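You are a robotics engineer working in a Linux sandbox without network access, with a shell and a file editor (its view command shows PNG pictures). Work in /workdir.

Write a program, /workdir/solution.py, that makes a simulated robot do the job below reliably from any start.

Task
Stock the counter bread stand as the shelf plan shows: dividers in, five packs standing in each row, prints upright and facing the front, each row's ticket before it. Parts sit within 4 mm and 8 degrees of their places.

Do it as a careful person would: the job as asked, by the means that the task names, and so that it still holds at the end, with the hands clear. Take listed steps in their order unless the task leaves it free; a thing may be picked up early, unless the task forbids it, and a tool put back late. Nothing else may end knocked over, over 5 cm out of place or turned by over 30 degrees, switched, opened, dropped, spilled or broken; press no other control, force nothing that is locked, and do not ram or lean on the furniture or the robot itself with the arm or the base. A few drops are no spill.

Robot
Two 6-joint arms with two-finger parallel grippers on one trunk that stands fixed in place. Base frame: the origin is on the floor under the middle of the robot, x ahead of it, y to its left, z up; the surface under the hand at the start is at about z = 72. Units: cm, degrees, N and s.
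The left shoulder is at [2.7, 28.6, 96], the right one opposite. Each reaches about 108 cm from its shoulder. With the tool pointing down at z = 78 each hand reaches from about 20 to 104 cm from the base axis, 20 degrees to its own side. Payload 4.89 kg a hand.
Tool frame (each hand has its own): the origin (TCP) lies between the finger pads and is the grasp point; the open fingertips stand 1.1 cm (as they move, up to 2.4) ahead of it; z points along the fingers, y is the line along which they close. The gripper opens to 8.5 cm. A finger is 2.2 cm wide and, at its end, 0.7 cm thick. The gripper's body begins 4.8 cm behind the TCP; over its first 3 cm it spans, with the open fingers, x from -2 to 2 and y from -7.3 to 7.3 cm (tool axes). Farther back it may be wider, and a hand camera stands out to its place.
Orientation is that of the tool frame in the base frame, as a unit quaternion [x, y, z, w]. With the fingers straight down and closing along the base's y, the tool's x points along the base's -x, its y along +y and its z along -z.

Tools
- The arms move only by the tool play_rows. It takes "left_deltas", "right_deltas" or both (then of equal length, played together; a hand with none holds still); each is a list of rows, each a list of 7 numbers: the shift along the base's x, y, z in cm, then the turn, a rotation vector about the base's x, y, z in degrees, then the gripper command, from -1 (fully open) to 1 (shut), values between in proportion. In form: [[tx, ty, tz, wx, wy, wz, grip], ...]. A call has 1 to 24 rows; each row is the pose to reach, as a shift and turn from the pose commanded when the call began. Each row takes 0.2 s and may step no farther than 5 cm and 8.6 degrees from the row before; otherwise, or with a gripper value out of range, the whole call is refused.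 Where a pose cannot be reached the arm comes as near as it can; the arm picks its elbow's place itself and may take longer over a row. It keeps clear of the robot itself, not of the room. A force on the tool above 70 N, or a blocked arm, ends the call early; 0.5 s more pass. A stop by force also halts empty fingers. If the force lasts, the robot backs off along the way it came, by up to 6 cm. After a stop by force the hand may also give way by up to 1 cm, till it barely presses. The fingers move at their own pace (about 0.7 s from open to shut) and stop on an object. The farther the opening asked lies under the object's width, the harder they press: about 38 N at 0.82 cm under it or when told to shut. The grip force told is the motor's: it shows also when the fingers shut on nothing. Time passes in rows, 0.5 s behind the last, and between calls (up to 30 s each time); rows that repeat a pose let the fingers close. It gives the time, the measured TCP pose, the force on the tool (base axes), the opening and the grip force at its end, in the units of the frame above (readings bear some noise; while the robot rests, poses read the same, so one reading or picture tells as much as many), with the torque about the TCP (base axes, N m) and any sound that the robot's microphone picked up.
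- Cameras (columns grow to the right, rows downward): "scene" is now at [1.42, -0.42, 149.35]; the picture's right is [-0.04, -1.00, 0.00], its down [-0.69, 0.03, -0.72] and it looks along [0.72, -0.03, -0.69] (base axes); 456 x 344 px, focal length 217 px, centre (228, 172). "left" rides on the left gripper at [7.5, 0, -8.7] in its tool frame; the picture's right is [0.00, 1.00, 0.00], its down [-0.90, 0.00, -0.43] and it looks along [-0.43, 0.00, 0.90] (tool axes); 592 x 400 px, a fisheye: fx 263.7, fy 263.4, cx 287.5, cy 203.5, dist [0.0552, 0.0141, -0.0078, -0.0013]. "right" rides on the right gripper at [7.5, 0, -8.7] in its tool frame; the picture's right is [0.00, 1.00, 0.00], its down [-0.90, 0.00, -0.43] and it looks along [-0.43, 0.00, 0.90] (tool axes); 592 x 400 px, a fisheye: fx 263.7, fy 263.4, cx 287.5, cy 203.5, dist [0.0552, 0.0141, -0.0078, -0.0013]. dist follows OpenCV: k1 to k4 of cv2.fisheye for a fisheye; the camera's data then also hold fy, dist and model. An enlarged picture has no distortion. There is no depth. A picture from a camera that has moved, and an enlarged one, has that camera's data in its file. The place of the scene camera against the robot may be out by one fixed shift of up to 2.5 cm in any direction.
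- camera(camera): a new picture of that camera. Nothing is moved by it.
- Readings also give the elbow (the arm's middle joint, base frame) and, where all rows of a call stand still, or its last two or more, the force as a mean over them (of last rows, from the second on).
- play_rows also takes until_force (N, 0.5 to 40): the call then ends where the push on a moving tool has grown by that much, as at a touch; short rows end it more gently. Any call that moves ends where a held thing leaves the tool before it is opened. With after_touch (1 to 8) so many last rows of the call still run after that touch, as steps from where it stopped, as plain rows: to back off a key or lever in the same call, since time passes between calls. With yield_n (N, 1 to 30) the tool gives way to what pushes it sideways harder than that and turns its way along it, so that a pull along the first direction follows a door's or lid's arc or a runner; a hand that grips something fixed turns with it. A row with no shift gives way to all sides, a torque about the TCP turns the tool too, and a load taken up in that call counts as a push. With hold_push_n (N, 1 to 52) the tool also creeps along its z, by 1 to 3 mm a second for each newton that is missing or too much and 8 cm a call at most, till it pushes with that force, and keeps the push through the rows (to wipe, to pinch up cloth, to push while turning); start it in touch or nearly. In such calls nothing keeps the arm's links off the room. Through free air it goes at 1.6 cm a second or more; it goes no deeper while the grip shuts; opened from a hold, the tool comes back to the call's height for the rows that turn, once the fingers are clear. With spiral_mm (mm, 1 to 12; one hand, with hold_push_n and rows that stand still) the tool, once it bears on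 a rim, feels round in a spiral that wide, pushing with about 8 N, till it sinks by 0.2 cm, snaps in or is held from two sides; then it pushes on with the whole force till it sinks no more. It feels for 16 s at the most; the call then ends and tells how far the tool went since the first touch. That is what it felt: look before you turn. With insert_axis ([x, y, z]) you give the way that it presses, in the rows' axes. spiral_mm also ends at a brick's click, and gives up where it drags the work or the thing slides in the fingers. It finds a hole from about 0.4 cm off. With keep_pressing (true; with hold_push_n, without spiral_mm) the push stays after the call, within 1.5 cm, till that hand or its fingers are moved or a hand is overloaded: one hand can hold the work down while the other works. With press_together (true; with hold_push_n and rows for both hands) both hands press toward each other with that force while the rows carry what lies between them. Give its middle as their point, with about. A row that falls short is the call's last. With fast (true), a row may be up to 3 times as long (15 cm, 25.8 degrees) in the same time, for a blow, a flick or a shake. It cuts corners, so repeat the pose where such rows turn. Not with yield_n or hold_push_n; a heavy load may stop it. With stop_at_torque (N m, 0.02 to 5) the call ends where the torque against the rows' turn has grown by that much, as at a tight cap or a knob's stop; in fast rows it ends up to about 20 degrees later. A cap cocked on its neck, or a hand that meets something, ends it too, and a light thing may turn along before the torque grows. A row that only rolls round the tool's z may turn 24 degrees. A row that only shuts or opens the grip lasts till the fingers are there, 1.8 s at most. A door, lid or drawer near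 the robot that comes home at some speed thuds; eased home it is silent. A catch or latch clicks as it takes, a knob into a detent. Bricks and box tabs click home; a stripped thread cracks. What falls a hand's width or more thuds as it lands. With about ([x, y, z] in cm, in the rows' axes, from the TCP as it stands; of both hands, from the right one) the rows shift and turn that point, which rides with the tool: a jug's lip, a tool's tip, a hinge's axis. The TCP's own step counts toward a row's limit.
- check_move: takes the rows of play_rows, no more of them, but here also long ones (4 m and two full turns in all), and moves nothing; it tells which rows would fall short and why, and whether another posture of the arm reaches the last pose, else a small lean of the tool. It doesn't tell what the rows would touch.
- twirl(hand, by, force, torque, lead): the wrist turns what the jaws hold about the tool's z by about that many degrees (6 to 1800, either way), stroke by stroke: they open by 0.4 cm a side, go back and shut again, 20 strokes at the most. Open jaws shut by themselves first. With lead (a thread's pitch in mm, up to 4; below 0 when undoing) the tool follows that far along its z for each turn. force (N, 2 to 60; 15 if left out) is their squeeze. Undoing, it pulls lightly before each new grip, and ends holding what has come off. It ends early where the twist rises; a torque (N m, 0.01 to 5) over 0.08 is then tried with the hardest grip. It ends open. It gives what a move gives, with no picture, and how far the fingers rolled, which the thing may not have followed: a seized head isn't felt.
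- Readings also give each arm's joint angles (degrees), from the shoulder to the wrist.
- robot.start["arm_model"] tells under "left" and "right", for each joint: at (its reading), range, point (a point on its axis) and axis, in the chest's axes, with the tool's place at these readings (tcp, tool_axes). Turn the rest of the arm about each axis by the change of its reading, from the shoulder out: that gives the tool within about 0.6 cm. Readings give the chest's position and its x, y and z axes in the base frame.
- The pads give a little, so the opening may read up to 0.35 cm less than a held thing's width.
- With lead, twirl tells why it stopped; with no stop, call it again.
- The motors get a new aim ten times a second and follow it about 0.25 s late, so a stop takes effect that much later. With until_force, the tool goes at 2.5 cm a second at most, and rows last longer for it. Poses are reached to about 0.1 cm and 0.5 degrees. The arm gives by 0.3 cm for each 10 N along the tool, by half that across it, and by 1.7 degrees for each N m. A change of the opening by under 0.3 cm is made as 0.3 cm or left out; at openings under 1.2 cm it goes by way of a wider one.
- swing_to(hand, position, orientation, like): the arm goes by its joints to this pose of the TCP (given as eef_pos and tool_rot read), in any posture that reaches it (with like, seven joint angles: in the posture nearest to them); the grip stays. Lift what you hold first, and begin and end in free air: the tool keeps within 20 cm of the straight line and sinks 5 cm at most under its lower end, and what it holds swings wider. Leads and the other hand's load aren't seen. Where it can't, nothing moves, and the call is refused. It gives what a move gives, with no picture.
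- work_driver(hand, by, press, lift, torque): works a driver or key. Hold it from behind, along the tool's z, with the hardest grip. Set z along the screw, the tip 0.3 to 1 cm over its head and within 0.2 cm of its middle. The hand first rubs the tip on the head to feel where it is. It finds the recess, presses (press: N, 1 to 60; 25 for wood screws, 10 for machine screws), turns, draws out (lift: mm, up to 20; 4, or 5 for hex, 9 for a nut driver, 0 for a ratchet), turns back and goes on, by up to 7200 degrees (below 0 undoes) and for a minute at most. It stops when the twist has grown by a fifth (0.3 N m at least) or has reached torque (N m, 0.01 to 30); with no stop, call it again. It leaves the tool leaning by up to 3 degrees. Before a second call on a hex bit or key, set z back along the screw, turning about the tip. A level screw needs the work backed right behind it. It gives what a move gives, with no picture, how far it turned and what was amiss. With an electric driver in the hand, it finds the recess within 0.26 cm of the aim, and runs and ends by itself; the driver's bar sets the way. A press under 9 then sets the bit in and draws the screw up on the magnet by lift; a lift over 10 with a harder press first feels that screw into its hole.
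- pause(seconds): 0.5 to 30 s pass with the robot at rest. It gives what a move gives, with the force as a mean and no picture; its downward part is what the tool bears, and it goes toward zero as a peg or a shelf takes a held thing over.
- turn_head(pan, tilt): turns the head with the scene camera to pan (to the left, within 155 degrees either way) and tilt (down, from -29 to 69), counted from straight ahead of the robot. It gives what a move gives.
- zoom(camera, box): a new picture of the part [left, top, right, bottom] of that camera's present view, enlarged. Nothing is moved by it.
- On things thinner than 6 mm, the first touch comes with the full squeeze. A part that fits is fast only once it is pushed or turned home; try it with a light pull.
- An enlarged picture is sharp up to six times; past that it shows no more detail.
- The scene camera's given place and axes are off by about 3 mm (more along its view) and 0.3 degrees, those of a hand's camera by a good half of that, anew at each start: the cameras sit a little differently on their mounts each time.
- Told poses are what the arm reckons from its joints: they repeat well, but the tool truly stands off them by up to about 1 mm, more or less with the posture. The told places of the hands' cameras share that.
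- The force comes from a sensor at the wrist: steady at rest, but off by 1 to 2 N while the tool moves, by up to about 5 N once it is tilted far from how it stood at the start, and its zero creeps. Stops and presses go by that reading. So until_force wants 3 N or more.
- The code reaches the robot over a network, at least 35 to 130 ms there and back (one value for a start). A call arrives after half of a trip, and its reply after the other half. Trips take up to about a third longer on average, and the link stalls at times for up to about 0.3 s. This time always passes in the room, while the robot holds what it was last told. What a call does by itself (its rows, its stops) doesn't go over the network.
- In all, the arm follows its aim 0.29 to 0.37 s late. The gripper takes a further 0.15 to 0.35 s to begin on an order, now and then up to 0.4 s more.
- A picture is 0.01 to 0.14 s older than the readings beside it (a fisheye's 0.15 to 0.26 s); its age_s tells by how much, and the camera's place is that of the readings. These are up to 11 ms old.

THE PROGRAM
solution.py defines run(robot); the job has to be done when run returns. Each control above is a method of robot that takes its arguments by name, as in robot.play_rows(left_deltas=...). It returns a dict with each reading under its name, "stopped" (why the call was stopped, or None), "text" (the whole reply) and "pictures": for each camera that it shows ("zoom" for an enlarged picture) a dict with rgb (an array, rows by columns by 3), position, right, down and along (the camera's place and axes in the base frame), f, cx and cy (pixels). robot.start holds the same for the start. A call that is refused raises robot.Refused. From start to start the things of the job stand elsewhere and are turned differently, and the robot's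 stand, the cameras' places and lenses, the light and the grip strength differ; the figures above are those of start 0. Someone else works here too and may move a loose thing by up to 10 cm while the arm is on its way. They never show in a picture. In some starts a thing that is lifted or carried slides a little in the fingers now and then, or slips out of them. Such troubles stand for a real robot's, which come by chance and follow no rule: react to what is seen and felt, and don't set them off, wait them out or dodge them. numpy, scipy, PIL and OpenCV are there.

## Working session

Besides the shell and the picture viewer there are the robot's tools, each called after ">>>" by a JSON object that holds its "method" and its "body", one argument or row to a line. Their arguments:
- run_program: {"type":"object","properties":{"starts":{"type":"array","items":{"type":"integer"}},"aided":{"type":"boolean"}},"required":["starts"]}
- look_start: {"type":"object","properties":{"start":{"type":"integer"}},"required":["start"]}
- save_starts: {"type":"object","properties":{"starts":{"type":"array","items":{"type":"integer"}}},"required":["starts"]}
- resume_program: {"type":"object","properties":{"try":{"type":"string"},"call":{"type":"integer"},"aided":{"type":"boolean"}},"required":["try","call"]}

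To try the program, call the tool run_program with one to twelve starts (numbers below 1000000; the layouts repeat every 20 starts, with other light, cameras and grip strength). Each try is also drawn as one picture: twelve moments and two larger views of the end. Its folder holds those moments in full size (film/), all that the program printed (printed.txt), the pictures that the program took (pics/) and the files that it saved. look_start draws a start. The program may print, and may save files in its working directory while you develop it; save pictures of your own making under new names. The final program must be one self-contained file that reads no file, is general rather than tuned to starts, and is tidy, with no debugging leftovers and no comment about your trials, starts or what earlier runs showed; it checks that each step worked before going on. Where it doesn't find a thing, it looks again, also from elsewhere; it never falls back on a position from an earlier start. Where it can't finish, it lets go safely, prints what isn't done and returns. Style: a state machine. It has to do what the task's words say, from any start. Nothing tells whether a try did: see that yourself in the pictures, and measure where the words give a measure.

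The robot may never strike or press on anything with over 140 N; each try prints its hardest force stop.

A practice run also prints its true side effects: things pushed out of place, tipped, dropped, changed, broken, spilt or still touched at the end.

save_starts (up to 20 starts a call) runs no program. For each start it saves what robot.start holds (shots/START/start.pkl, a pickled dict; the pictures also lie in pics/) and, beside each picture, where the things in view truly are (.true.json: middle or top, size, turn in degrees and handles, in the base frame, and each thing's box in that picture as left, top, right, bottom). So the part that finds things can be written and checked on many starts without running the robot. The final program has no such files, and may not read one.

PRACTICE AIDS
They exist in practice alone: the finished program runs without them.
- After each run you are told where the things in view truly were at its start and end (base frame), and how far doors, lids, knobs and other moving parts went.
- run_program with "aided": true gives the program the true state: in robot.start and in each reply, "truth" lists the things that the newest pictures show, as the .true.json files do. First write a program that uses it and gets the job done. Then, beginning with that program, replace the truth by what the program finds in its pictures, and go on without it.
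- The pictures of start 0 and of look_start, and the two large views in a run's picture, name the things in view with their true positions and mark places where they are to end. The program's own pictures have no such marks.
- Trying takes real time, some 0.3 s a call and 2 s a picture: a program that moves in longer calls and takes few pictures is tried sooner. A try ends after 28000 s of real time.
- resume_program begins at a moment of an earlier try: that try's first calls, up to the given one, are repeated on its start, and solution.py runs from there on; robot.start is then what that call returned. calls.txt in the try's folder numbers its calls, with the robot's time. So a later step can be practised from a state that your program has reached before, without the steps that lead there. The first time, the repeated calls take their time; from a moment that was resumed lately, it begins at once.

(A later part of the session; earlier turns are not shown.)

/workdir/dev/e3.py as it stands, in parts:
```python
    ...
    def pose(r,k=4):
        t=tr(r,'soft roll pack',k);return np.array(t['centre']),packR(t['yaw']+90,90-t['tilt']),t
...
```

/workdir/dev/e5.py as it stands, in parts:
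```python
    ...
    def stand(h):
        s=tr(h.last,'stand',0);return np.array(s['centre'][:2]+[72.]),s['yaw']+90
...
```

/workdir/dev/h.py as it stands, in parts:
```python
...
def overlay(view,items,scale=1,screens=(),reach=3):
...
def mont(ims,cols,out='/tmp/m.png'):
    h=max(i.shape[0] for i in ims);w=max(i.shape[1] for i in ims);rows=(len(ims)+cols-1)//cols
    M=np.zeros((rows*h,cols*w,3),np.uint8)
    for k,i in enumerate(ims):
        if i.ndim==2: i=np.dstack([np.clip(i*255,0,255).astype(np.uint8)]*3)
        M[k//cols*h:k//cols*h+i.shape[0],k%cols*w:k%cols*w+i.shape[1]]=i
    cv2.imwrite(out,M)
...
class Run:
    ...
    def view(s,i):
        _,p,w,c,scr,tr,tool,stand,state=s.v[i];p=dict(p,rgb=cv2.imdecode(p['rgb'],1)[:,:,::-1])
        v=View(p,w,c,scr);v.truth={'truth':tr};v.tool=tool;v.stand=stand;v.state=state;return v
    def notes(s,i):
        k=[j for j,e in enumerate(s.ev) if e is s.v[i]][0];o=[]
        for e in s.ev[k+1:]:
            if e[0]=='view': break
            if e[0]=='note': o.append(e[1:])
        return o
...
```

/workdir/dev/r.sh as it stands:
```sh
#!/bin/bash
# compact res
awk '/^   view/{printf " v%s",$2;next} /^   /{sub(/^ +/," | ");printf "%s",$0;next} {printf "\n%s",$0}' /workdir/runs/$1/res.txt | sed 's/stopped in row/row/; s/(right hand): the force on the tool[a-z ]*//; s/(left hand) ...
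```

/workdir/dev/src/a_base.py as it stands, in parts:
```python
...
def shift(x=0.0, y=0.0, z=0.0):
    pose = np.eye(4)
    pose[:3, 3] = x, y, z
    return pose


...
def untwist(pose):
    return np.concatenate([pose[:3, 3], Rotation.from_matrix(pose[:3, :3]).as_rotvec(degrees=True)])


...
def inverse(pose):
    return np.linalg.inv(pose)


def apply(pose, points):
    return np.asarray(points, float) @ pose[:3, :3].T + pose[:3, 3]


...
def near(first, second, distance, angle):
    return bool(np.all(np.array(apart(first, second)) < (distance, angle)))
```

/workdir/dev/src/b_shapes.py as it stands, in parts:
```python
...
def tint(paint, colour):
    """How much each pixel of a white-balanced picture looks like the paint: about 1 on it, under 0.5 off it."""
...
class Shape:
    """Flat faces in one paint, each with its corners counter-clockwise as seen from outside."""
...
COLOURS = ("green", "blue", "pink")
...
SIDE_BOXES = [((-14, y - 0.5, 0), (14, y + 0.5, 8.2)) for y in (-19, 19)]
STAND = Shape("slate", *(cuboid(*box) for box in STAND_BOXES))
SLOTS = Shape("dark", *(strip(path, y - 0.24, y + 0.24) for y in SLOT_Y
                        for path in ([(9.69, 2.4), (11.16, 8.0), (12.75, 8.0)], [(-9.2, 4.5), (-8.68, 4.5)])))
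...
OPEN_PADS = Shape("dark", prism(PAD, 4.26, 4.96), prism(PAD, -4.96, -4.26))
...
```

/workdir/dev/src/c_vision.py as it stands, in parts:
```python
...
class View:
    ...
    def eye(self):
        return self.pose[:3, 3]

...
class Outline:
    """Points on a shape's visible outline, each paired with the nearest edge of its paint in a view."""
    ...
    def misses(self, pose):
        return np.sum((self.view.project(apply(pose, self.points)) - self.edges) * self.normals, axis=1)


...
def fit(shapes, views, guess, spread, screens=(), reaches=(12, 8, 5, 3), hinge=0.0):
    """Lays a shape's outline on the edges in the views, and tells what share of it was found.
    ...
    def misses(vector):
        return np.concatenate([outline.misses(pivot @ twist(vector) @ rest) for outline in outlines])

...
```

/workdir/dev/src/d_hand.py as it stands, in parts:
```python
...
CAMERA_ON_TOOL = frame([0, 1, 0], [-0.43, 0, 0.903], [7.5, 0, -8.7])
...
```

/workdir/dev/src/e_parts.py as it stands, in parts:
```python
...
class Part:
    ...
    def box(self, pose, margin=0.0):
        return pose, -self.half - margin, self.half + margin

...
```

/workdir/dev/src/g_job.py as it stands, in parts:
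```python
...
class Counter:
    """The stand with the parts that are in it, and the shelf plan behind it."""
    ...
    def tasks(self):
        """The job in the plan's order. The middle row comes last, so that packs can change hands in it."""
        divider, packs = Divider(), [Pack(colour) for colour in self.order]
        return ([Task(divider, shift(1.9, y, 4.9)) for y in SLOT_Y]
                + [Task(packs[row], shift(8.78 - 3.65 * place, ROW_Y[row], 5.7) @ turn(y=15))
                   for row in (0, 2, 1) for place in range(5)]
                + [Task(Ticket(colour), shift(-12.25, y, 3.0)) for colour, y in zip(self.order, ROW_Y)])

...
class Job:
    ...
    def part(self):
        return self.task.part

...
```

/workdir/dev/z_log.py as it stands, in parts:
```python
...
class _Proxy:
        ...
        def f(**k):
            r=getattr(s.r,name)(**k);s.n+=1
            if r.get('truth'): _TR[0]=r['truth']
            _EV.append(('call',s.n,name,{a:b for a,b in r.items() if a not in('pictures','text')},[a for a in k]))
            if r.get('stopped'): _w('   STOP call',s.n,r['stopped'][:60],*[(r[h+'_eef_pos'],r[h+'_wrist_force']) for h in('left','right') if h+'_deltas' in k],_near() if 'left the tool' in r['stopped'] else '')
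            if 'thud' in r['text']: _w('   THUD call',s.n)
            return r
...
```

```bash
cd /workdir/dev && cat > t56.py <<'E'
# show what fit_stand uses
exec(open('/workdir/dev/h.py').read())
ims=[]
for a in sys.argv[1:]:
    r,i,k=a.split(':');R=Run('033_start'+r if len(r)<3 else r);i=int(i);k=int(k);v=R.view(i);C=Counter();C.order=COLOURS;T=C.tasks();C.placed=T[:k];C.stand=v.stand
    S=[x[1][1] for x in R.notes(i) if x[0]=='stand'][0]
    hidden=[*((S,*b) for b in SIDE_BOXES),*(t.part.box(S@t.seat,(.3,0,0)) for t in C.placed[2:])]
    if v.state=='align': hidden.append(T[k].part.box(v.tool@inverse(T[k].part.grips[0].pose),.4))
    sh=[STAND,*(Shape("white edge",[apply(seat,part.shapes[0].faces[0])]) for part,seat in T[:2])]
    ims.append(overlay(v,[(s,S) for s in sh],1.2,hidden))
mont(ims,2)
E
python t56.py 55:75:13 57:78:13
```

```text
(no output)
```

View /tmp/m.png

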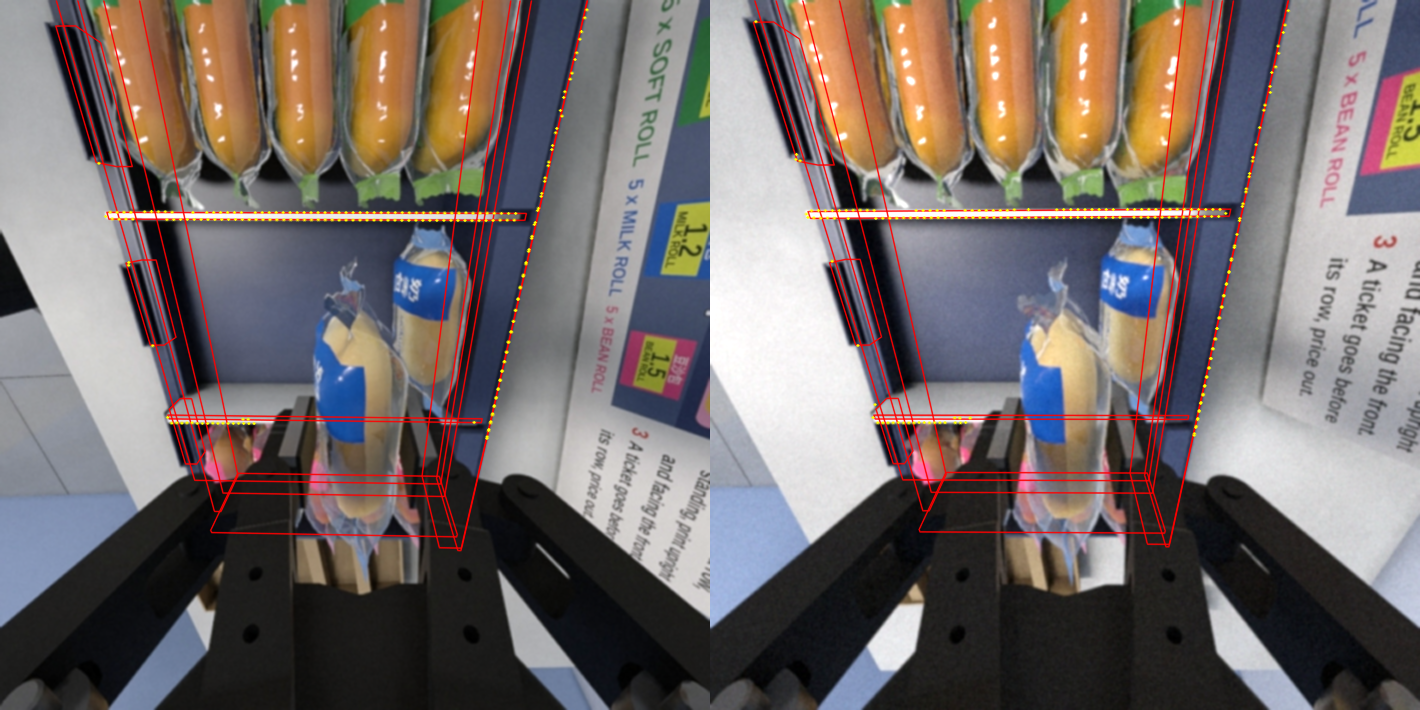

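```bash
cd /workdir/dev && cat > t57.py <<'E'
exec(open('/workdir/dev/h.py').read())
ims=[]
for a in sys.argv[1:]:
    r,i,k=a.split(':');R=Run('033_start'+r if len(r)<3 else r);i=int(i);k=int(k);v=R.view(i);C=Counter();C.order=COLOURS;T=C.tasks();C.placed=T[:k];C.stand=v.stand
    S=[x[1][1] for x in R.notes(i) if x[0]=='stand'][0];print(v.stand[:3,3],S[:3,3],v.focal,apply(inverse(S),v.eye))
    for P in (v.stand,S):
        hidden=[*((P,*b) for b in SIDE_BOXES),*(t.part.box(P@t.seat,(.3,0,0)) for t in C.placed[2:])]
        o=Outline(STAND,P,v,8,hidden);m=o.misses(P);fr=o.points[:,0]<0;print(o.count,'front',m[fr].round(1),'back',np.median(m[~fr]).round(1),(~fr).sum())
    im=overlay(v,[(STAND,v.stand)],3,hidden,8);ims.append(im[450:1150,200:600])
    ims.append(cv2.resize(np.clip(v.tint('slate')/2+.25,0,1),None,fx=3,fy=3)[450:1150,200:600])
mont(ims,4)
E
python t57.py 55:75:13 57:78:13
```

```text
[75.95  1.53 72.  ] [76.21  1.49 72.04] 260.0 [ 4.21  6.27 25.19]
143 front [-3.2 -3.1 -3.1 -3.  -3.2 -2.5 -2.5 -2.4 -2.4 -2.4 -2.4 -2.5 -2.3 -2.4 -0.2  0.1 -3.5 -3.6 -3.4 -3.6 -3.5 -3.4 -3.3 -3.2 -3.4 -3.2 -3.2 -3.2 -3.2 -3.1 -3.3 -3.2 -3.2 -3.1 -3.3 -3.2 -3.1 -2.9 -3.  -2.8 -3.  -2.8 -2.9
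 -2.6 -3.1 -2.9  4.7 -3.7 -2.8 -2.7 -2.6 -2.8 -2.8 -2.8 -2.8 -2.8 -3.  -3.  -3.1 -3.  -3.  -3.1 -3.2 -3.1 -3.1 -1.2 -0.2 -2.8 -4.  -3.  -2.9 -2.9 -2.9] back -3.8 58
143 front [-5.8 -5.7 -5.4 -5.5 -4.7 -4.6 -4.5 -4.5 -4.3 -4.4 -4.3 -4.3 -4.3 -0.2 -7.2 -7.  -6.9 -6.9 -6.9 -6.7 -6.4 -6.5 -6.4 -6.3 -6.3 -6.3 -6.4 -6.3 -6.4 -6.2 -6.2 -6.2 -6.2 -6.2 -6.1 -6.  -6.  -5.9 -6.  -5.8 -5.8 -5.6 -6.4
  6.7 -0.1 -6.  -5.2 -5.1 -5.1 -5.1 -5.2 -5.2 -5.3 -5.3 -5.2 -5.3 -5.3 -5.2 -5.2 -5.3 -5.3 -5.3 -5.5 -0.6 -3.9 -5.3 -6.  -4.8 -4.8 -4.7 -4.7] back 0.1 68
[81.32  2.11 72.  ] [81.39  2.05 72.04] 260.0 [ 4.4   6.28 25.13]
144 front [-3.8 -3.8 -3.8 -3.7 -3.7 -3.7 -3.5 -3.6 -3.4 -3.8 -1.1  1.2 -6.3 -6.3 -6.3 -6.  -6.3 -6.1 -6.2 -5.9 -5.8 -5.9 -5.8 -5.7 -5.4 -5.7 -5.3 -5.2 -5.2 -5.3 -5.4 -5.4 -5.1 -5.1 -5.2 -5.1 -4.9 -5.  -4.9 -4.8 -5.4  7.7  5.1
 -5.5 -4.7 -4.6 -4.5 -4.5 -4.8 -4.7 -4.5 -4.7 -4.8 -4.7 -4.7 -4.6 -4.6 -4.7 -4.7 -4.7 -4.7 -1.2 -2.1 -4.2 -4.1 -4.  -4. ] back -1.6 65
142 front [ 8.4 -4.1 -4.2 -4.2 -4.1 -4.2 -4.1 -4.1 -4.1 -4.   0.5 -0.4 -6.2 -6.2 -6.3 -6.2 -6.2 -6.  -5.9 -5.8 -5.9 -5.8 -5.5 -5.8 -5.5 -5.5 -5.2 -5.2 -5.3 -5.4 -5.4 -5.3 -5.2 -5.1 -5.2 -5.1 -5.  -5.  -5.1 -5.1  7.7  7.6  3.8
 -5.4 -4.9 -4.9 -4.7 -4.9 -5.1 -5.1 -4.9 -5.1 -5.2 -5.1 -5.1 -5.  -5.1 -5.  -5.1 -5.  -5.2 -0.5 -3.2 -4.8 -4.7 -4.7 -4.6] back -0.4 64
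```

View /tmp/m.png

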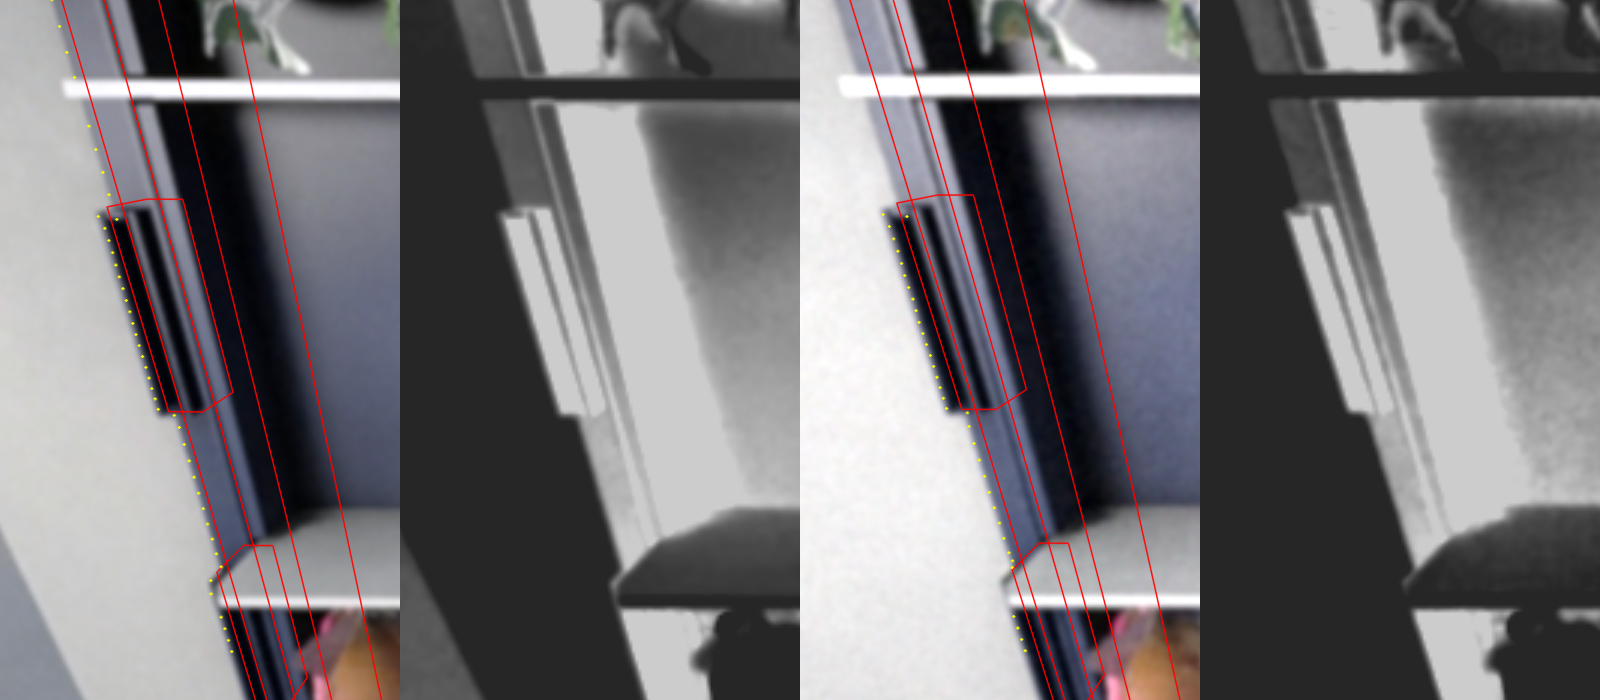

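```bash
cd /workdir/dev && cat > t58.py <<'E'
exec(open('/workdir/dev/h.py').read())
for d in sorted(glob.glob('/workdir/runs/%s_start*'%sys.argv[1])):
    R=Run(d.split('/')[-1]);I=[i for i,e in enumerate(R.v) if e[8]=='true_up'];o=[]
    for j in (I[:2],I[2:]):
        z=[]
        for i in j:
            v=R.view(i);f=fit([STAND,SLOTS],[v],v.stand,[.3,.3,1,0,0,.6]);z.append('%+.2f/%.2f'%(f.pose[2,3]-72,f.share))
        side='L' if v.tool[1,3]>v.stand[1,3] else '?'
        c=R.v[j[0]][3];o.append('%s corr %s'%(' '.join(z),untwist(c).round(2)))
    print(d[-2:],sum(e[8]=='prepare' for e in R.v),*o,sep=' | ')
E
python t58.py 033
```

```text
52 | 2 | +0.12/0.94 +0.05/0.94 corr [-0.01 -0.    0.54  0.01 -0.01  0.  ] | -0.05/0.92 -0.10/0.92 corr [-0.04 -0.15 -0.45 -0.   -0.02 -0.04]
53 | 4 | +0.16/0.93 +0.13/0.92 corr [0. 0. 0. 0. 0. 0.] | +0.05/0.91 +0.05/0.90 corr [ 0.05 -0.28 -0.22  0.   -0.   -0.  ]
54 | 2 | +0.02/0.91 +0.03/0.92 corr [-0.06 -0.01  0.25  0.01 -0.04 -0.06] | +0.12/0.86 +0.12/0.90 corr [-0.11 -0.31 -0.11  0.   -0.04 -0.09]
55 | 4 | +0.33/0.91 +0.31/0.91 corr [0. 0. 0. 0. 0. 0.] | -0.07/0.90 -0.03/0.92 corr [-0.04 -0.12 -0.26  0.    0.01  0.  ]
56 | 4 | +0.29/0.93 +0.28/0.94 corr [0. 0. 0. 0. 0. 0.] | +0.10/0.92 +0.09/0.91 corr [ 0.06 -0.27  0.03  0.01 -0.01 -0.04]
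57 | 4 | +0.34/0.91 +0.31/0.89 corr [0. 0. 0. 0. 0. 0.] | +0.05/0.91 +0.05/0.89 corr [-0.07 -0.15 -0.01  0.01 -0.04 -0.08]
58 | 4 | +0.47/0.92 +0.45/0.93 corr [0. 0. 0. 0. 0. 0.] | +0.08/0.92 +0.05/0.92 corr [-0.01 -0.08  0.24  0.02 -0.02 -0.03]
59 | 2 | +0.12/0.94 +0.05/0.93 corr [ 0.02 -0.01  0.3   0.01 -0.03 -0.06] | +0.00/0.92 +0.01/0.90 corr [ 0.03 -0.1  -0.03  0.01  0.   -0.01]
60 | 4 | +0.07/0.92 +0.13/0.93 corr [0. 0. 0. 0. 0. 0.] | -0.03/0.85 +0.00/0.90 corr [-0.13 -0.24 -0.16  0.02 -0.01  0.05]
61 | 2 | +0.26/0.84 +0.25/0.88 corr [-0.06  0.04  0.13  0.01 -0.01 -0.  ] | -0.06/0.89 -0.04/0.91 corr [-0.17 -0.14 -0.28  0.02  0.01  0.05]
63 | 4 | +0.16/0.90 +0.26/0.83 corr [0. 0. 0. 0. 0. 0.] | -0.11/0.88 -0.05/0.89 corr [ 0.04  0.08 -0.4   0.01  0.01 -0.01]
64 | 2 | -0.06/0.73 -0.04/0.87 corr [-0.2  -0.05 -0.25  0.02 -0.    0.02] | -0.06/0.76 -0.02/0.83 corr [-0.06  0.07  0.28  0.01  0.01 -0.01]
```

```bash
cd /workdir/dev && python t58.py 030 | cut -c1-150 | awk -F'|' '{print $1,$2}' | tr '\n' ';'; cat > t59.py <<'E'
exec(open('/workdir/dev/h.py').read())
def seat(R,side):
    # camera seat from the logged true_up / other views is not raw; rebuild from picture data
    pass
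ims=[]
for a in sys.argv[1:]:
    r,i=a.split(':');R=Run('033_start'+r);i=int(i);v=R.view(i)
    # pose of first picture of that hand
    side='left' if v.pose[1,3]>0 else 'right'
    for n in sorted(R.calls):
        c=R.calls[n]
        if side+'_eef_pos' in c:
            T=shift(*c[side+'_eef_pos']);T[:3,:3]=Rotation.from_quat(c[side+'_tool_rot']).as_matrix()
            if near(T@CAMERA_ON_TOOL,v.pose,1,3): break
    v.pose=inverse(T)@v.pose
    f=fit([OPEN_PADS],[v],np.eye(4),[.2]*6,reaches=(18,10,5,3));print(r,i,side,f.share,untwist(f.pose),c[side+'_opening'],R.v[i][2])
    ims.append(overlay(v,[(OPEN_PADS,f.pose)],1.3)[330:620])
mont(ims,2)
E
python t59.py 55:0 55:2 55:3 58:2 52:0 63:2
```

```text
40   2 ;41   3 ;42   4 ;43   2 ;44   2 ;45   4 ;46   3 ;47   4 ;48   4 ;49   2 ;50   3 ;51   2 ;55 0 left 0.5962883252513237 [ 0.02  0.21 -0.28 -0.07 -0.02  0.02] 8.5 [154.26 154.81 145.07]
55 2 left 0.5956453608541189 [ 0.02  0.21 -0.28 -0.07 -0.02  0.02] 8.5 [153.48 153.81 144.37]
55 3 right 0.8716440835853771 [-0.23  0.05  0.18  0.   -0.01  0.01] 8.5 [159.84 159.31 152.39]
58 2 left 0.566660365622026 [-0.01  0.24 -0.41 -0.1  -0.02  0.03] 8.53 [203.41 222.69 224.76]
52 0 left 0.8072284660546507 [ 0.22  0.01 -0.49  0.02 -0.01 -0.03] 8.51 [164.62 171.27 169.57]
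63 2 left 0.5830720416605959 [-0.17  0.2  -0.08 -0.04 -0.02  0.01] 8.53 [176.5  176.51 171.59]
```

View /tmp/m.png

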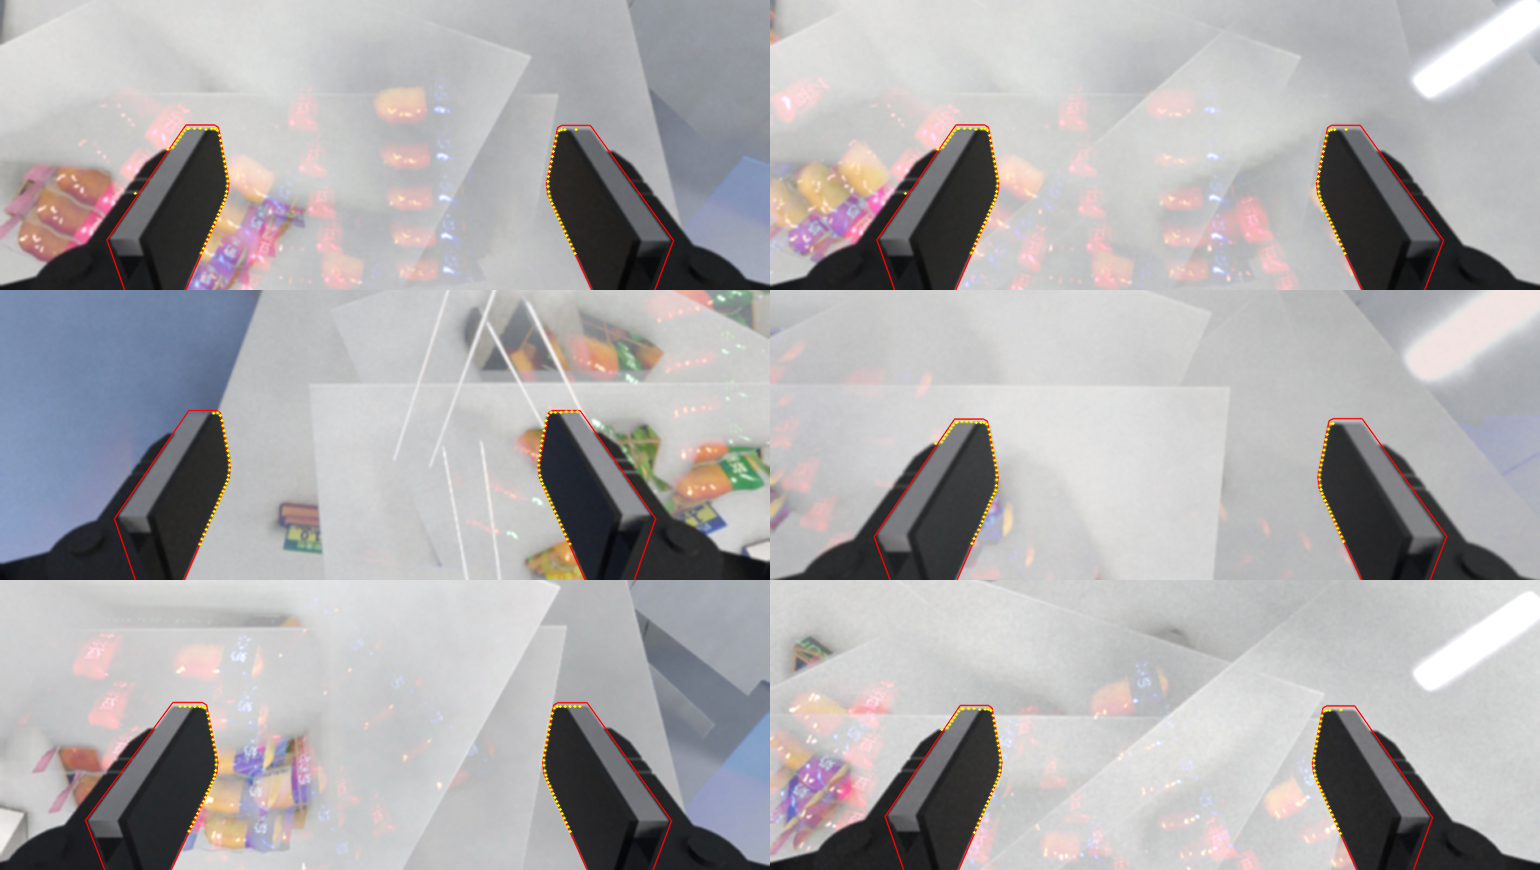

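```bash
cd /workdir/dev && cat > t60.py <<'E'
exec(open('/workdir/dev/h.py').read())
def padviews(pat):
  for d in sorted(glob.glob('/workdir/runs/%s_start*'%pat)):
    R=Run(d.split('/')[-1]);last={}
    for i,e in enumerate(R.v):
        if e[8]!='prepare': break
        v=R.view(i);side='left' if v.pose[1,3]>0 else 'right'
        for n in sorted(R.calls):
            c=R.calls[n]
            if side+'_eef_pos' in c:
                T=shift(*c[side+'_eef_pos']);T[:3,:3]=Rotation.from_quat(c[side+'_tool_rot']).as_matrix()
                if near(T@CAMERA_ON_TOOL,v.pose,1,3): break
        v.pose=inverse(T)@v.pose;last.setdefault(side,v)
    for side,v in last.items(): yield d[-2:],side,v,R
if __name__=='__main__':
  for s,side,v,R in padviews(sys.argv[1]):
    o=[]
    for sp in ([.2]*6,[.3,.3,.3,2,2,2]):
        f=fit([OPEN_PADS],[v],np.eye(4),sp,reaches=(18,10,5,3));o.append('%.2f %s'%(f.share,untwist(f.pose)))
    print(s,side[0],'%.1f'%v.focal,v.centre,untwist(inverse(CAMERA_ON_TOOL)@v.pose),*o)
E
python t60.py 033
```

```text
52 l 351.2 [294.2 296.5] [ 0.09  0.06 -0.05 -0.05 -0.05 -0.07] 0.81 [ 0.22  0.01 -0.49  0.02 -0.01 -0.03] 0.82 [ 0.22  0.   -0.5  -0.06 -0.4  -0.18]
52 r 351.2 [294.2 296.5] [ 0.05  0.18  0.09  0.03 -0.09  0.01] 0.84 [-0.34  0.04  0.33 -0.04  0.    0.03] 0.84 [-0.34  0.04  0.34 -0.17  0.14  0.06]
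53 l 351.2 [294.2 296.5] [ 0.04  0.09 -0.03  0.04 -0.03 -0.06] 0.81 [ 0.02  0.11 -0.07  0.01 -0.01 -0.02] 0.82 [ 0.01  0.1  -0.08 -0.11 -0.81 -0.2 ]
53 r 351.2 [294.2 296.5] [ 0.02  0.13  0.11  0.04 -0.    0.05] 0.83 [-0.34 -0.04  0.07  0.01  0.    0.  ] 0.82 [-0.34 -0.04  0.08 -0.05 -0.22 -0.  ]
54 l 351.2 [294.2 296.5] [ 0.07  0.08 -0.06  0.08  0.12  0.05] 0.82 [ 0.09  0.06 -0.23 -0.05 -0.01  0.03] 0.83 [ 0.09  0.05 -0.23 -0.25 -0.5  -0.13]
54 r 351.2 [294.2 296.5] [ 0.03  0.15  0.12 -0.06  0.04  0.1 ] 0.59 [-0.34  0.12 -0.04 -0.09 -0.01  0.07] 0.59 [-0.35  0.13 -0.03 -0.04 -0.38  0.27]
55 l 351.2 [294.2 296.5] [ 0.07  0.06 -0.04 -0.04  0.1  -0.02] 0.60 [ 0.02  0.21 -0.28 -0.07 -0.02  0.02] 0.61 [ 0.01  0.19 -0.28 -0.45 -0.99 -0.35]
55 r 351.2 [294.2 296.5] [ 0.01  0.13  0.11 -0.07  0.03 -0.02] 0.87 [-0.23  0.05  0.18  0.   -0.01  0.01] 0.88 [-0.23  0.06  0.19  0.2  -0.36  0.16]
56 l 351.2 [294.2 296.5] [ 0.1   0.05 -0.05  0.12  0.05  0.07] 0.60 [ 0.13  0.18 -0.23 -0.04 -0.02  0.01] 0.63 [ 0.12  0.16 -0.23 -0.47 -1.17 -0.45]
56 r 351.2 [294.2 296.5] [ 0.03  0.14  0.11 -0.01  0.14  0.08] 0.82 [-0.25 -0.06 -0.16 -0.05 -0.01  0.05] 0.83 [-0.25 -0.05 -0.16  0.03 -0.43  0.26]
57 l 351.2 [294.2 296.5] [ 0.11  0.02 -0.05 -0.12 -0.18 -0.03] 0.57 [-0.01  0.12 -0.27  0.03 -0.02 -0.03] 0.75 [-0.03  0.11 -0.28 -0.18 -0.95 -0.38]
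57 r 351.2 [294.2 296.5] [-0.01  0.14  0.13  0.11 -0.02  0.03] 0.79 [-0.14  0.07 -0.04 -0.09 -0.01  0.08] 0.80 [-0.14  0.07 -0.03 -0.08 -0.64  0.35]
58 l 351.2 [294.2 296.5] [ 0.13  0.05 -0.05 -0.07 -0.01  0.14] 0.57 [-0.01  0.24 -0.4  -0.11 -0.02  0.03] 0.60 [-0.01  0.21 -0.4  -0.73 -0.86 -0.51]
58 r 351.2 [294.2 296.5] [ 0.03  0.14  0.1  -0.18 -0.    0.11] 0.80 [ 0.01 -0.01 -0.28 -0.01 -0.02  0.01] 0.81 [ 0.01 -0.01 -0.28 -0.03 -0.63  0.  ]
59 l 351.2 [294.2 296.5] [ 0.08  0.06 -0.06  0.06 -0.05 -0.05] 0.81 [ 0.13 -0.02 -0.27 -0.05 -0.01  0.03] 0.81 [ 0.12 -0.02 -0.28 -0.09 -0.29  0.04]
59 r 351.2 [294.2 296.5] [ 0.01  0.16  0.13  0.1  -0.06 -0.11] 0.94 [-0.13 -0.03  0.   -0.   -0.01  0.01] 0.94 [-0.13 -0.03  0.01  0.11 -0.63  0.12]
60 l 351.2 [294.2 296.5] [ 0.09  0.07 -0.06 -0.04 -0.04 -0.02] 0.57 [-0.15  0.14 -0.08  0.06 -0.02 -0.07] 0.60 [-0.17  0.12 -0.08 -0.13 -1.55 -0.6 ]
60 r 351.2 [294.2 296.5] [ 0.01  0.16  0.11 -0.04 -0.13  0.06] 0.64 [-0.3   0.11  0.02 -0.01 -0.01 -0.03] 0.82 [-0.3   0.09  0.03 -0.32 -0.66 -0.49]
61 l 351.2 [294.2 296.5] [ 0.08  0.06 -0.05 -0.05  0.04 -0.05] 0.81 [ 0.11  0.06 -0.1  -0.   -0.02 -0.01] 0.84 [ 0.1   0.05 -0.1  -0.24 -0.82 -0.29]
61 r 351.2 [294.2 296.5] [ 0.03  0.14  0.1  -0.1  -0.11 -0.02] 0.72 [-0.24  0.17  0.18  0.03 -0.02 -0.05] 0.73 [-0.25  0.16  0.19 -0.03 -1.   -0.25]
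63 l 351.2 [294.2 296.5] [ 0.12  0.08 -0.05 -0.06 -0.12 -0.03] 0.58 [-0.17  0.2  -0.08 -0.04 -0.02  0.01] 0.63 [-0.18  0.18 -0.09 -0.49 -1.6  -0.51]
63 r 351.2 [294.2 296.5] [-0.01  0.11  0.1   0.04  0.   -0.13] 0.88 [-0.08 -0.04  0.4   0.01 -0.01  0.  ] 0.89 [-0.09 -0.03  0.42  0.2  -0.62  0.14]
64 l 351.2 [294.2 296.5] [ 0.06  0.07 -0.08 -0.03 -0.01 -0.02] 0.71 [-0.14  0.19  0.18  0.01 -0.02 -0.03] 0.72 [-0.14  0.18  0.19 -0.13 -1.04 -0.22]
64 r 351.2 [294.2 296.5] [ 0.    0.13  0.09  0.05 -0.03 -0.09] 0.81 [ 0.21  0.05 -0.21  0.01 -0.01  0.  ] 0.80 [ 0.2   0.06 -0.22  0.23 -0.38  0.27]
```

```bash
cd /workdir/dev && cat > t61.py <<'E'
exec(open('/workdir/dev/h.py').read())
R=Run(sys.argv[1]);s=sys.argv[2];a,b=map(int,sys.argv[3:5]);st='';S=None
for e in R.ev:
    if e[0]=='state': st=e[1]
    if e[0]=='note' and e[1]=='stand': S=shift(z=72-e[2][1][2,3])@e[2][1]
    if e[0]=='call' and a<=e[1]<=b and e[2]=='play_rows':
        c=e[3];P=shift(*c[s+'_eef_pos']);P[:3,:3]=Rotation.from_quat(c[s+'_tool_rot']).as_matrix();P=inverse(S)@P
        print(e[1],st[:6],P[:3,3],'%.1f'%np.degrees(np.arctan2(-P[0,2],-P[2,2])),'F',(c[s+'_wrist_force']@S[:3,:3]).round(1),'T',(c[s+'_ft_torque']@S[:3,:3]),c[s+'_opening'],(c['stopped'] or '')[11:18],(c['stopped'] or '')[62:76])
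E
python t61.py 033_start63 right 46 100; ./r.sh 033_start63 | grep -E "^(perch|feel_wall|insert)" | sed -E 's/\| STOP[^|]*//g' | cut -d' ' -f1,8- | tr '\n' ';' | cut -c1-2500
```

```text
46 carry [ 2.51  0.01 16.22] 15.4 F [ 0.3 -0.8  0. ] T [ 0.09  0.03 -0.02] 0.29  
48 enter [ 2.07  6.29 16.67] 20.6 F [ 0.4 -1.   0.2] T [ 0.12  0.03 -0.03] 0.29  
49 perch [1.96 6.28 8.75] 20.7 F [ 0.4 -1.9  0.2] T [ 0.06  0.   -0.11] 0.31  
50 perch [2.02 6.31 7.8 ] 20.8 F [ 1.  -2.3  0.4] T [-0.    0.17 -0.17] 0.31 row 9 ( y as much as w
51 perch [2.01 6.29 7.78] 20.9 F [ 0.7 -1.9  0.8] T [ 0.1   0.2  -0.15] 0.31 row 3 ( y as much as w
52 perch [2.01 6.29 7.78] 20.9 F [ 0.5 -1.   0.1] T [ 0.12  0.07 -0.03] 2.47  
53 perch [1.92 6.29 7.73] 20.8 F [-0.  -1.   0.5] T [ 0.14 -0.02 -0.04] 2.47  
54 perch [1.93 6.3  7.72] 20.8 F [ 0.2 -1.   0.3] T [ 0.12  0.01 -0.05] 0.29  
55 feel_w [ 1.55  6.28 10.78] 10.0 F [ 0.6 -2.  -0.7] T [ 0.04  0.07 -0.16] 0.31  
56 feel_w [ 2.44  6.31 10.75] 9.9 F [-0.6 -1.5 -0.4] T [ 0.02  0.   -0.11] 0.31 row 20  by as much as 
57 feel_w [ 2.45  6.32 10.77] 10.2 F [-0.6 -1.1 -0.3] T [ 0.05  0.02 -0.08] 0.31 row 5 ( y as much as w
58 insert [2.34 6.35 9.84] 8.2 F [ 2.4 -4.   1.5] T [-0.01 -0.01 -0.15] 0.31 row 12  by as much as 
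59 back_o [ 2.22  6.4  17.72] 9.1 F [ 0.5 -0.3 -0.4] T [ 0.03  0.09 -0.01] 0.29  
60 carry [ 2.24  6.36 20.71] 9.1 F [-0.1 -0.4 -0.3] T [ 0.07 -0.01 -0.01] 0.29  
61 carry [ 2.68 -0.02 16.17] 14.9 F [-0.3 -0.5  0.3] T [ 0.06 -0.06 -0.02] 0.29  
63 enter [ 1.55  6.33 16.74] 20.8 F [ 0.5 -1.  -0.2] T [ 0.12  0.05 -0.03] 0.29  
64 perch [1.49 6.31 8.73] 20.6 F [ 0.4 -1.3  0.8] T [ 0.03  0.01 -0.07] 0.31  
65 perch [1.45 6.28 7.75] 20.9 F [ 0.7 -1.2  1.4] T [ 0.1   0.14 -0.  ] 0.29 row 10  by as much as 
66 perch [1.44 6.29 7.76] 20.8 F [ 0.6 -1.2  1.3] T [ 0.11  0.11 -0.02] 0.29 row 2 ( y as much as w
67 perch [1.44 6.37 7.75] 20.8 F [ 0.2 -1.   0.3] T [ 0.11  0.01 -0.03] 2.47  
68 perch [1.54 6.3  7.69] 20.8 F [-0.  -0.9  0.2] T [ 0.11  0.01 -0.04] 2.47  
69 perch [1.53 6.28 7.69] 20.8 F [ 0.2 -1.3  0. ] T [ 0.07  0.03 -0.03] 0.29  
70 feel_w [ 0.96  6.34 10.81] 10.2 F [ 0.1 -0.9 -0.3] T [ 0.05  0.02 -0.05] 0.29  
71 feel_w [ 2.4   6.32 10.82] 10.1 F [-0.3 -1.3 -0.2] T [ 0.03 -0.04 -0.06] 0.31  
72 feel_w [ 2.5   6.28 10.75] 10.1 F [-1.1 -0.8 -0.1] T [ 0.08 -0.03 -0.03] 0.29 row 6 ( y as much as w
73 feel_w [ 2.51  6.29 10.79] 10.3 F [-0.9 -0.4 -0.1] T [ 0.04 -0.02 -0.01] 0.29 row 4 ( y as much as w
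74 insert [ 2.32  6.29 10.06] 5.8 F [-0.7 -0.1  0.6] T [ 0.02 -0.07  0.01] 0.29 row 11  by as much as 
75 back_o [ 2.33  6.31 17.7 ] 5.9 F [-0.4 -0.4 -0.5] T [ 0.04 -0.06 -0.01] 0.29  
76 carry [ 2.32  6.32 20.7 ] 5.9 F [ 0.1 -0.3 -0.5] T [0.07 0.01 0.  ] 0.29  
77 carry [ 2.78 -0.04 16.24] 14.8 F [-0.1 -0.7  0.1] T [ 0.08 -0.01 -0.01] 0.29  
79 enter [ 1.59  6.51 16.7 ] 20.9 F [ 0.4 -1.  -0.3] T [ 0.13  0.07 -0.05] 0.29  
80 perch [ 1.3   6.47 11.53] 21.1 F [-2.2 -0.6 -0.5] T [ 0.08  0.21 -0.01] 0.29 row 15  by as much as 
81 perch [ 1.31  6.54 11.54] 21.2 F [-2.5 -1.3  1.1] T [ 0.1   0.11 -0.08] 0.29 row 3 ( y as much as w
82 perch [ 1.26  6.5  11.35] 21.3 F [-2.9 -0.6  1. ] T [ 0.14  0.15 -0.  ] 0.29 row 4 ( y as much as w
83 perch [ 1.26  6.48 11.34] 21.3 F [-3.1 -0.6  1.2] T [ 0.11  0.08 -0.  ] 0.29 row 3 ( y as much as w
84 back_o [ 1.47  6.56 17.68] 20.8 F [ 0.4 -0.6 -0.4] T [ 0.08  0.06 -0.01] 0.29  
85 carry [ 1.46  6.56 20.74] 20.8 F [ 0.2 -0.9 -0.7] T [ 0.13  0.06 -0.05] 0.29  
86 carry [ 2.04  0.03 16.21] 15.2 F [ 0.3 -0.7 -0.3] T [ 0.07  0.05 -0.  ] 0.29  
88 enter [ 1.53  6.15 16.68] 20.6 F [ 0.3 -1.2  0. ] T [ 0.16  0.04 -0.04] 0.29  
89 perch [ 1.31  6.12 11.49] 20.9 F [-2.4 -0.3 -0.3] T [ 0.01  0.12 -0.01] 0.29 row 16  by as much as 
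90 perch [ 1.32  6.12 11.51] 21.0 F [-3.3 -0.7  0.7] T [ 0.06  0.07 -0.04] 0.29 row 3 ( y as much as w
91 perch [ 1.29  6.09 11.35] 21.0 F [-3.  -0.7  0.6] T [ 0.11  0.13 -0.01] 0.29 row 4 ( y as much as w
92 perch [ 1.3   6.12 11.38] 21.2 F [-2.6 -0.7  0.8] T [ 0.11  0.16 -0.02] 0.29 row 3 ( y as much as w
93 back_o [ 1.55  6.09 17.77] 20.7 F [ 0.2 -0.8 -0.3] T [ 0.1   0.05 -0.04] 0.29  
94 carry [ 1.54  6.09 20.72] 20.7 F [ 0.3 -0.6 -0.7] T [ 0.07  0.05 -0.01] 0.29  
95 carry [ 2.    0.01 16.21] 15.3 F [-0.  -0.3  0.3] T [ 0.04 -0.02  0.01] 0.29  
97 enter [ 2.01  6.34 16.75] 20.7 F [ 0.1 -1.1  0. ] T [ 0.15  0.02 -0.05] 0.29  
98 perch [1.97 6.28 8.68] 20.7 F [ 0.7 -1.1 -0.1] T [ 0.07  0.07 -0.03] 0.29  
99 perch [1.96 6.34 7.71] 20.8 F [ 1.  -1.   1.4] T [ 0.09  0.16 -0.06] 0.29 row 10  by as much as 
100 perch [1.98 6.33 7.69] 20.9 F [ 0.3 -1.   1.7] T [ 0.13  0.11 -0.08] 0.29 row 3 ( y as much as w
perch | sag 0.07 [-2. -0.3 0.8] ;feel_wall | wall 0.27 [-1. 0.8 -0.3];insert | in [0.11 0.39 3.14] [-4.4 -1.6 1.5] ;perch | sag 0.05 [-1.3 -0.4 1.3] ;feel_wall | wall 0.83 [-0.2 1. -0.1];insert | in [0.06 0.49 3.36] [0. 0.7 0.6] ;perch | sag 3.63 [0. 3.2 1.2] ;perch | sag 3.67 [-0.2 2.7 0.8] ;perch | sag -0.02 [-1. -0.1 1.7] ;feel_wall | wall 0.36 [-0.6 1.1 -0.1];insert | in [0.1 0.24 2.49] [-0.8 -2.4 0.6] ;perch | sag 3.82 [-0.3 2.9 0.3] ;perch | sag 3.84 [0.1 3.2 0.1] ;perch | sag 3.84 [-0.5 2.7 0.8] ;perch | sag 0.02 [-0.9 -0.8 0.8] ;feel_wall | wall 0.34 [-1.3 0.9 -0.8];insert | in [0.11 0.44 3.24] [-1. 0.2 1. ] ;perch | sag 3.93 [-0.4 2.8 0.1] ;perch | sag 3.84 [-0.7 2.7 -0.4] ;perch | sag 3.9 [-0.2 3.3 1.1] ;perch | sag 0.02 [-1.7 -0.6 1.3] ;feel_wall | wall 0.43 [-0.7 1.5 -0.6];insert | in [0.13 0.49 3.44] [-1.6 -0.5 1.4] ;perch | sag 3.48 [-0.3 3.1 0.9] ;perch |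 sag 3.49 [-0.3 2.7 0.8] ;perch | sag 3.48 [0.1 3.4 0.3] ;perch | sag 0.08 [-2.3 -0.3 1.1] ;feel_wall | wall 0.31 [ 0.4 1.1 -0.4];insert | in [0.17 0.42 3.36] [-3.5 -2.4 0.6] ;perch | sag 4.07 [0. 2.6 0. ] ;perch | sag 3.9 [-0.1 3.3 0.9] ;perch | sag 3.97 [-0.3 2.9 0.3] ;
```

```bash
cd /workdir/dev && cat > t62.py <<'E'
import glob,re,sys
for f in sorted(glob.glob('/workdir/runs/%s_start*/res.txt'%sys.argv[1])):
    o=[]
    for l in open(f):
        w=l.replace('[',' ').replace(']',' ').split()
        if l[0]!=' ':
            if 'pack' in l: break
            if w[0]=='tick_off': o.append('|')
        elif w[0]=='sag' and abs(float(w[1]))>.3: o.append('s'+w[1])
        elif w[0]=='wall': o.append('w'+w[1])
        elif w[0]=='in' and float(w[3])>.3: o.append('IN'+w[3])
    print(f[14:17],f.split('start')[1][:2],*o[:14])
E
python t62.py '03[0-3]'; grep -n "perch\|way_down\|probes" bak/src029/e_parts.py | head -5; grep -A12 "def feel_wall" bak/src029/g_job.py; python t61.py 033_start60 right 46 60 | cut -c1-110
```

```text
030 40 s1.03 w0.22 w0.22 | s0.48 w0.16 w0.19 |
030 41 w-0.12 w-0.11 | s0.32 w0.12 w0.13 |
030 42 s0.53 w0.14 w0.15 | s0.31 w0.21 w0.21 |
030 43 s0.51 w0.36 w0.38 IN2.92 w0.36 w0.36 | s0.53 w-0.19 w0.14 w0.14 |
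030 44 s0.86 w0.16 w0.16 | s0.36 w0.09 w0.1 |
030 45 s0.31 w0.21 w0.21 | s0.45 w0.06 w0.06 |
030 46 s0.33 w0.16 w0.15 | w0.13 w0.13 |
030 47 s0.31 w0.11 w0.11 | w0.17 w0.17 |
030 48 s0.33 w0.31 w0.31 | w0.25 w0.25 |
030 49 s0.56 w0.23 w0.23 | s0.35 w0.12 w0.12 |
030 50 s0.31 w0.08 w0.09 | s0.33 w0.08 w0.08 |
030 51 s0.98 w-0.11 w-0.11 IN3.09 s7.99 s2.56 w-0.23 w-0.14 w-0.14 IN2.37 s7.22 s6.99 s1.53 w-0.08
031 40 s0.33 w0.25 w0.23 | s0.49 w0.22 w0.23 |
031 43 s0.46 w0.45 w0.44 | s0.5 w-0.12 w0.15 w0.15 |
031 51 w0.16 w0.17 | w0.18 w0.18 |
032 11 w0.12 | w-0.28 IN3.66 s7.64 s7.83 s7.55 s2.78 w-0.06 |
032 13 w0.24 IN3.11 s4.64 s4.33 s0.41 w0.78 IN2.95 s0.37 w0.28 IN3.1 s4.32 s4.37 w0.81 IN3.19
032 19 w0.09 | w0.13 |
032 5/ w0.22 | w0.21 IN3.34 w0.74 |
033 52 w0.08 | w0.1 |
033 53 w0.08 | w0.14 |
033 54 w0.18 | w0.16 |
033 55 w0.07 | w0.22 |
033 56 w0.24 | w0.06 |
033 57 w-0.16 | w0.1 IN3.25 w0.61 |
033 58 w0.16 | w0.12 |
033 59 w0.13 | w0.19 |
033 60 w0.16 IN2.99 w0.69 | w0.05 |
033 61 w-0.5 | w0.1 |
033 63 w0.27 IN3.14 w0.83 IN3.36 s3.63 s3.67 w0.36 IN2.49 s3.82 s3.84 s3.84 w0.34 IN3.24 s3.93
033 64 w0.21 | w0.14 |
35:    entry: its offset from the seat where it is still free; way_down: the offsets from there on, with their pace;
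36:    push: the force that ends that way; probes: sideways shifts to try in turn if it catches;
84:    perch = nose_down(-4.2, -1, 0)
85:    way_down = [(nose_down(10, 0, 4.3), 0.15), (nose_down(0, 0, 0.4), 0.2), (shift(z=-0.3), 0.15)]
86:    probes = [(0, 0), (0, 0), (0, 0.2), (0, -0.2)]
    def feel_wall(self):
        """Lifts the divider a little and backs it up to the stand's back wall, till it gets no farther."""
        hand, back, felt = self.hand, self.counter.stand[:3, 0], -0.7
        start, wall, beyond = (self.tool_for(nose_down(4, x, 4.3)) for x in (felt, 0, 0.9))
        if hand.go(start, 0.7):
            return self.back_out
        for _ in range(5):
            hand.go(beyond, 0.06, until_force=3)
            before, felt = felt, (hand.pose - wall)[:3, 3] @ back
            note("wall", felt, hand.force)
            if -0.3 < felt < before + 0.06:
                break
        self.probe = shift(x=felt - 0.06) @ self.probe
46 carry [ 1.96  0.05 16.07] -0.3 F [ 0.2 -0.1 -0.1] T [-0.    0.03  0.02] 0.29  
48 enter [ 1.33  6.23 16.61] 6.2 F [-0.4  0.1 -0.4] T [-0.01 -0.06 -0.  ] 0.29  
49 perch [1.4  6.32 8.71] 5.7 F [-0.3  0.4  0.2] T [-0.05 -0.05  0.03] 0.29  
50 perch [1.35 6.3  7.73] 6.0 F [0.6 0.7 1.4] T [-0.05  0.21  0.03] 0.29 row 9 ( y as much as w
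51 perch [1.33 6.3  7.7 ] 6.0 F [1.1 0.8 1.3] T [-0.03  0.22  0.04] 0.29 row 4 ( y as much as w
52 perch [1.38 6.29 7.68] 5.5 F [-0.   0.3  0.1] T [-0.06  0.    0.01] 2.5  
53 perch [1.42 6.28 7.68] 6.0 F [-0.4  0.1 -0.1] T [-0.02 -0.04  0.01] 2.5  
54 perch [1.42 6.29 7.68] 6.0 F [-0.4  0.6  0.6] T [-0.05  0.05  0.05] 0.29  
55 feel_w [ 0.85  6.37 10.62] -5.0 F [ 0.3  0.  -0.5] T [-0.01  0.03  0.  ] 0.29  
56 feel_w [ 1.74  6.3  10.58] -5.0 F [-0.8 -0.5 -0.5] T [ 0.04 -0.02  0.02] 0.29 row 18  by as much as 
57 feel_w [ 1.73  6.32 10.57] -5.0 F [-0.8 -0.6 -0.2] T [ 0.04 -0.02  0.01] 0.29 row 4 ( y as much as w
58 insert [1.62 6.28 9.57] -7.7 F [-1.1  0.5 -0.4] T [ 0.04 -0.04  0.05] 0.29 row 12  by as much as 
59 back_o [ 1.64  6.3  17.74] -7.8 F [-0.   0.  -0.4] T [-0.01  0.01  0.  ] 0.29  
60 carry [ 1.6   6.31 20.74] -7.8 F [ 0.  -0.4 -0.4] T [ 0.04 -0.01  0.01] 0.29  
```

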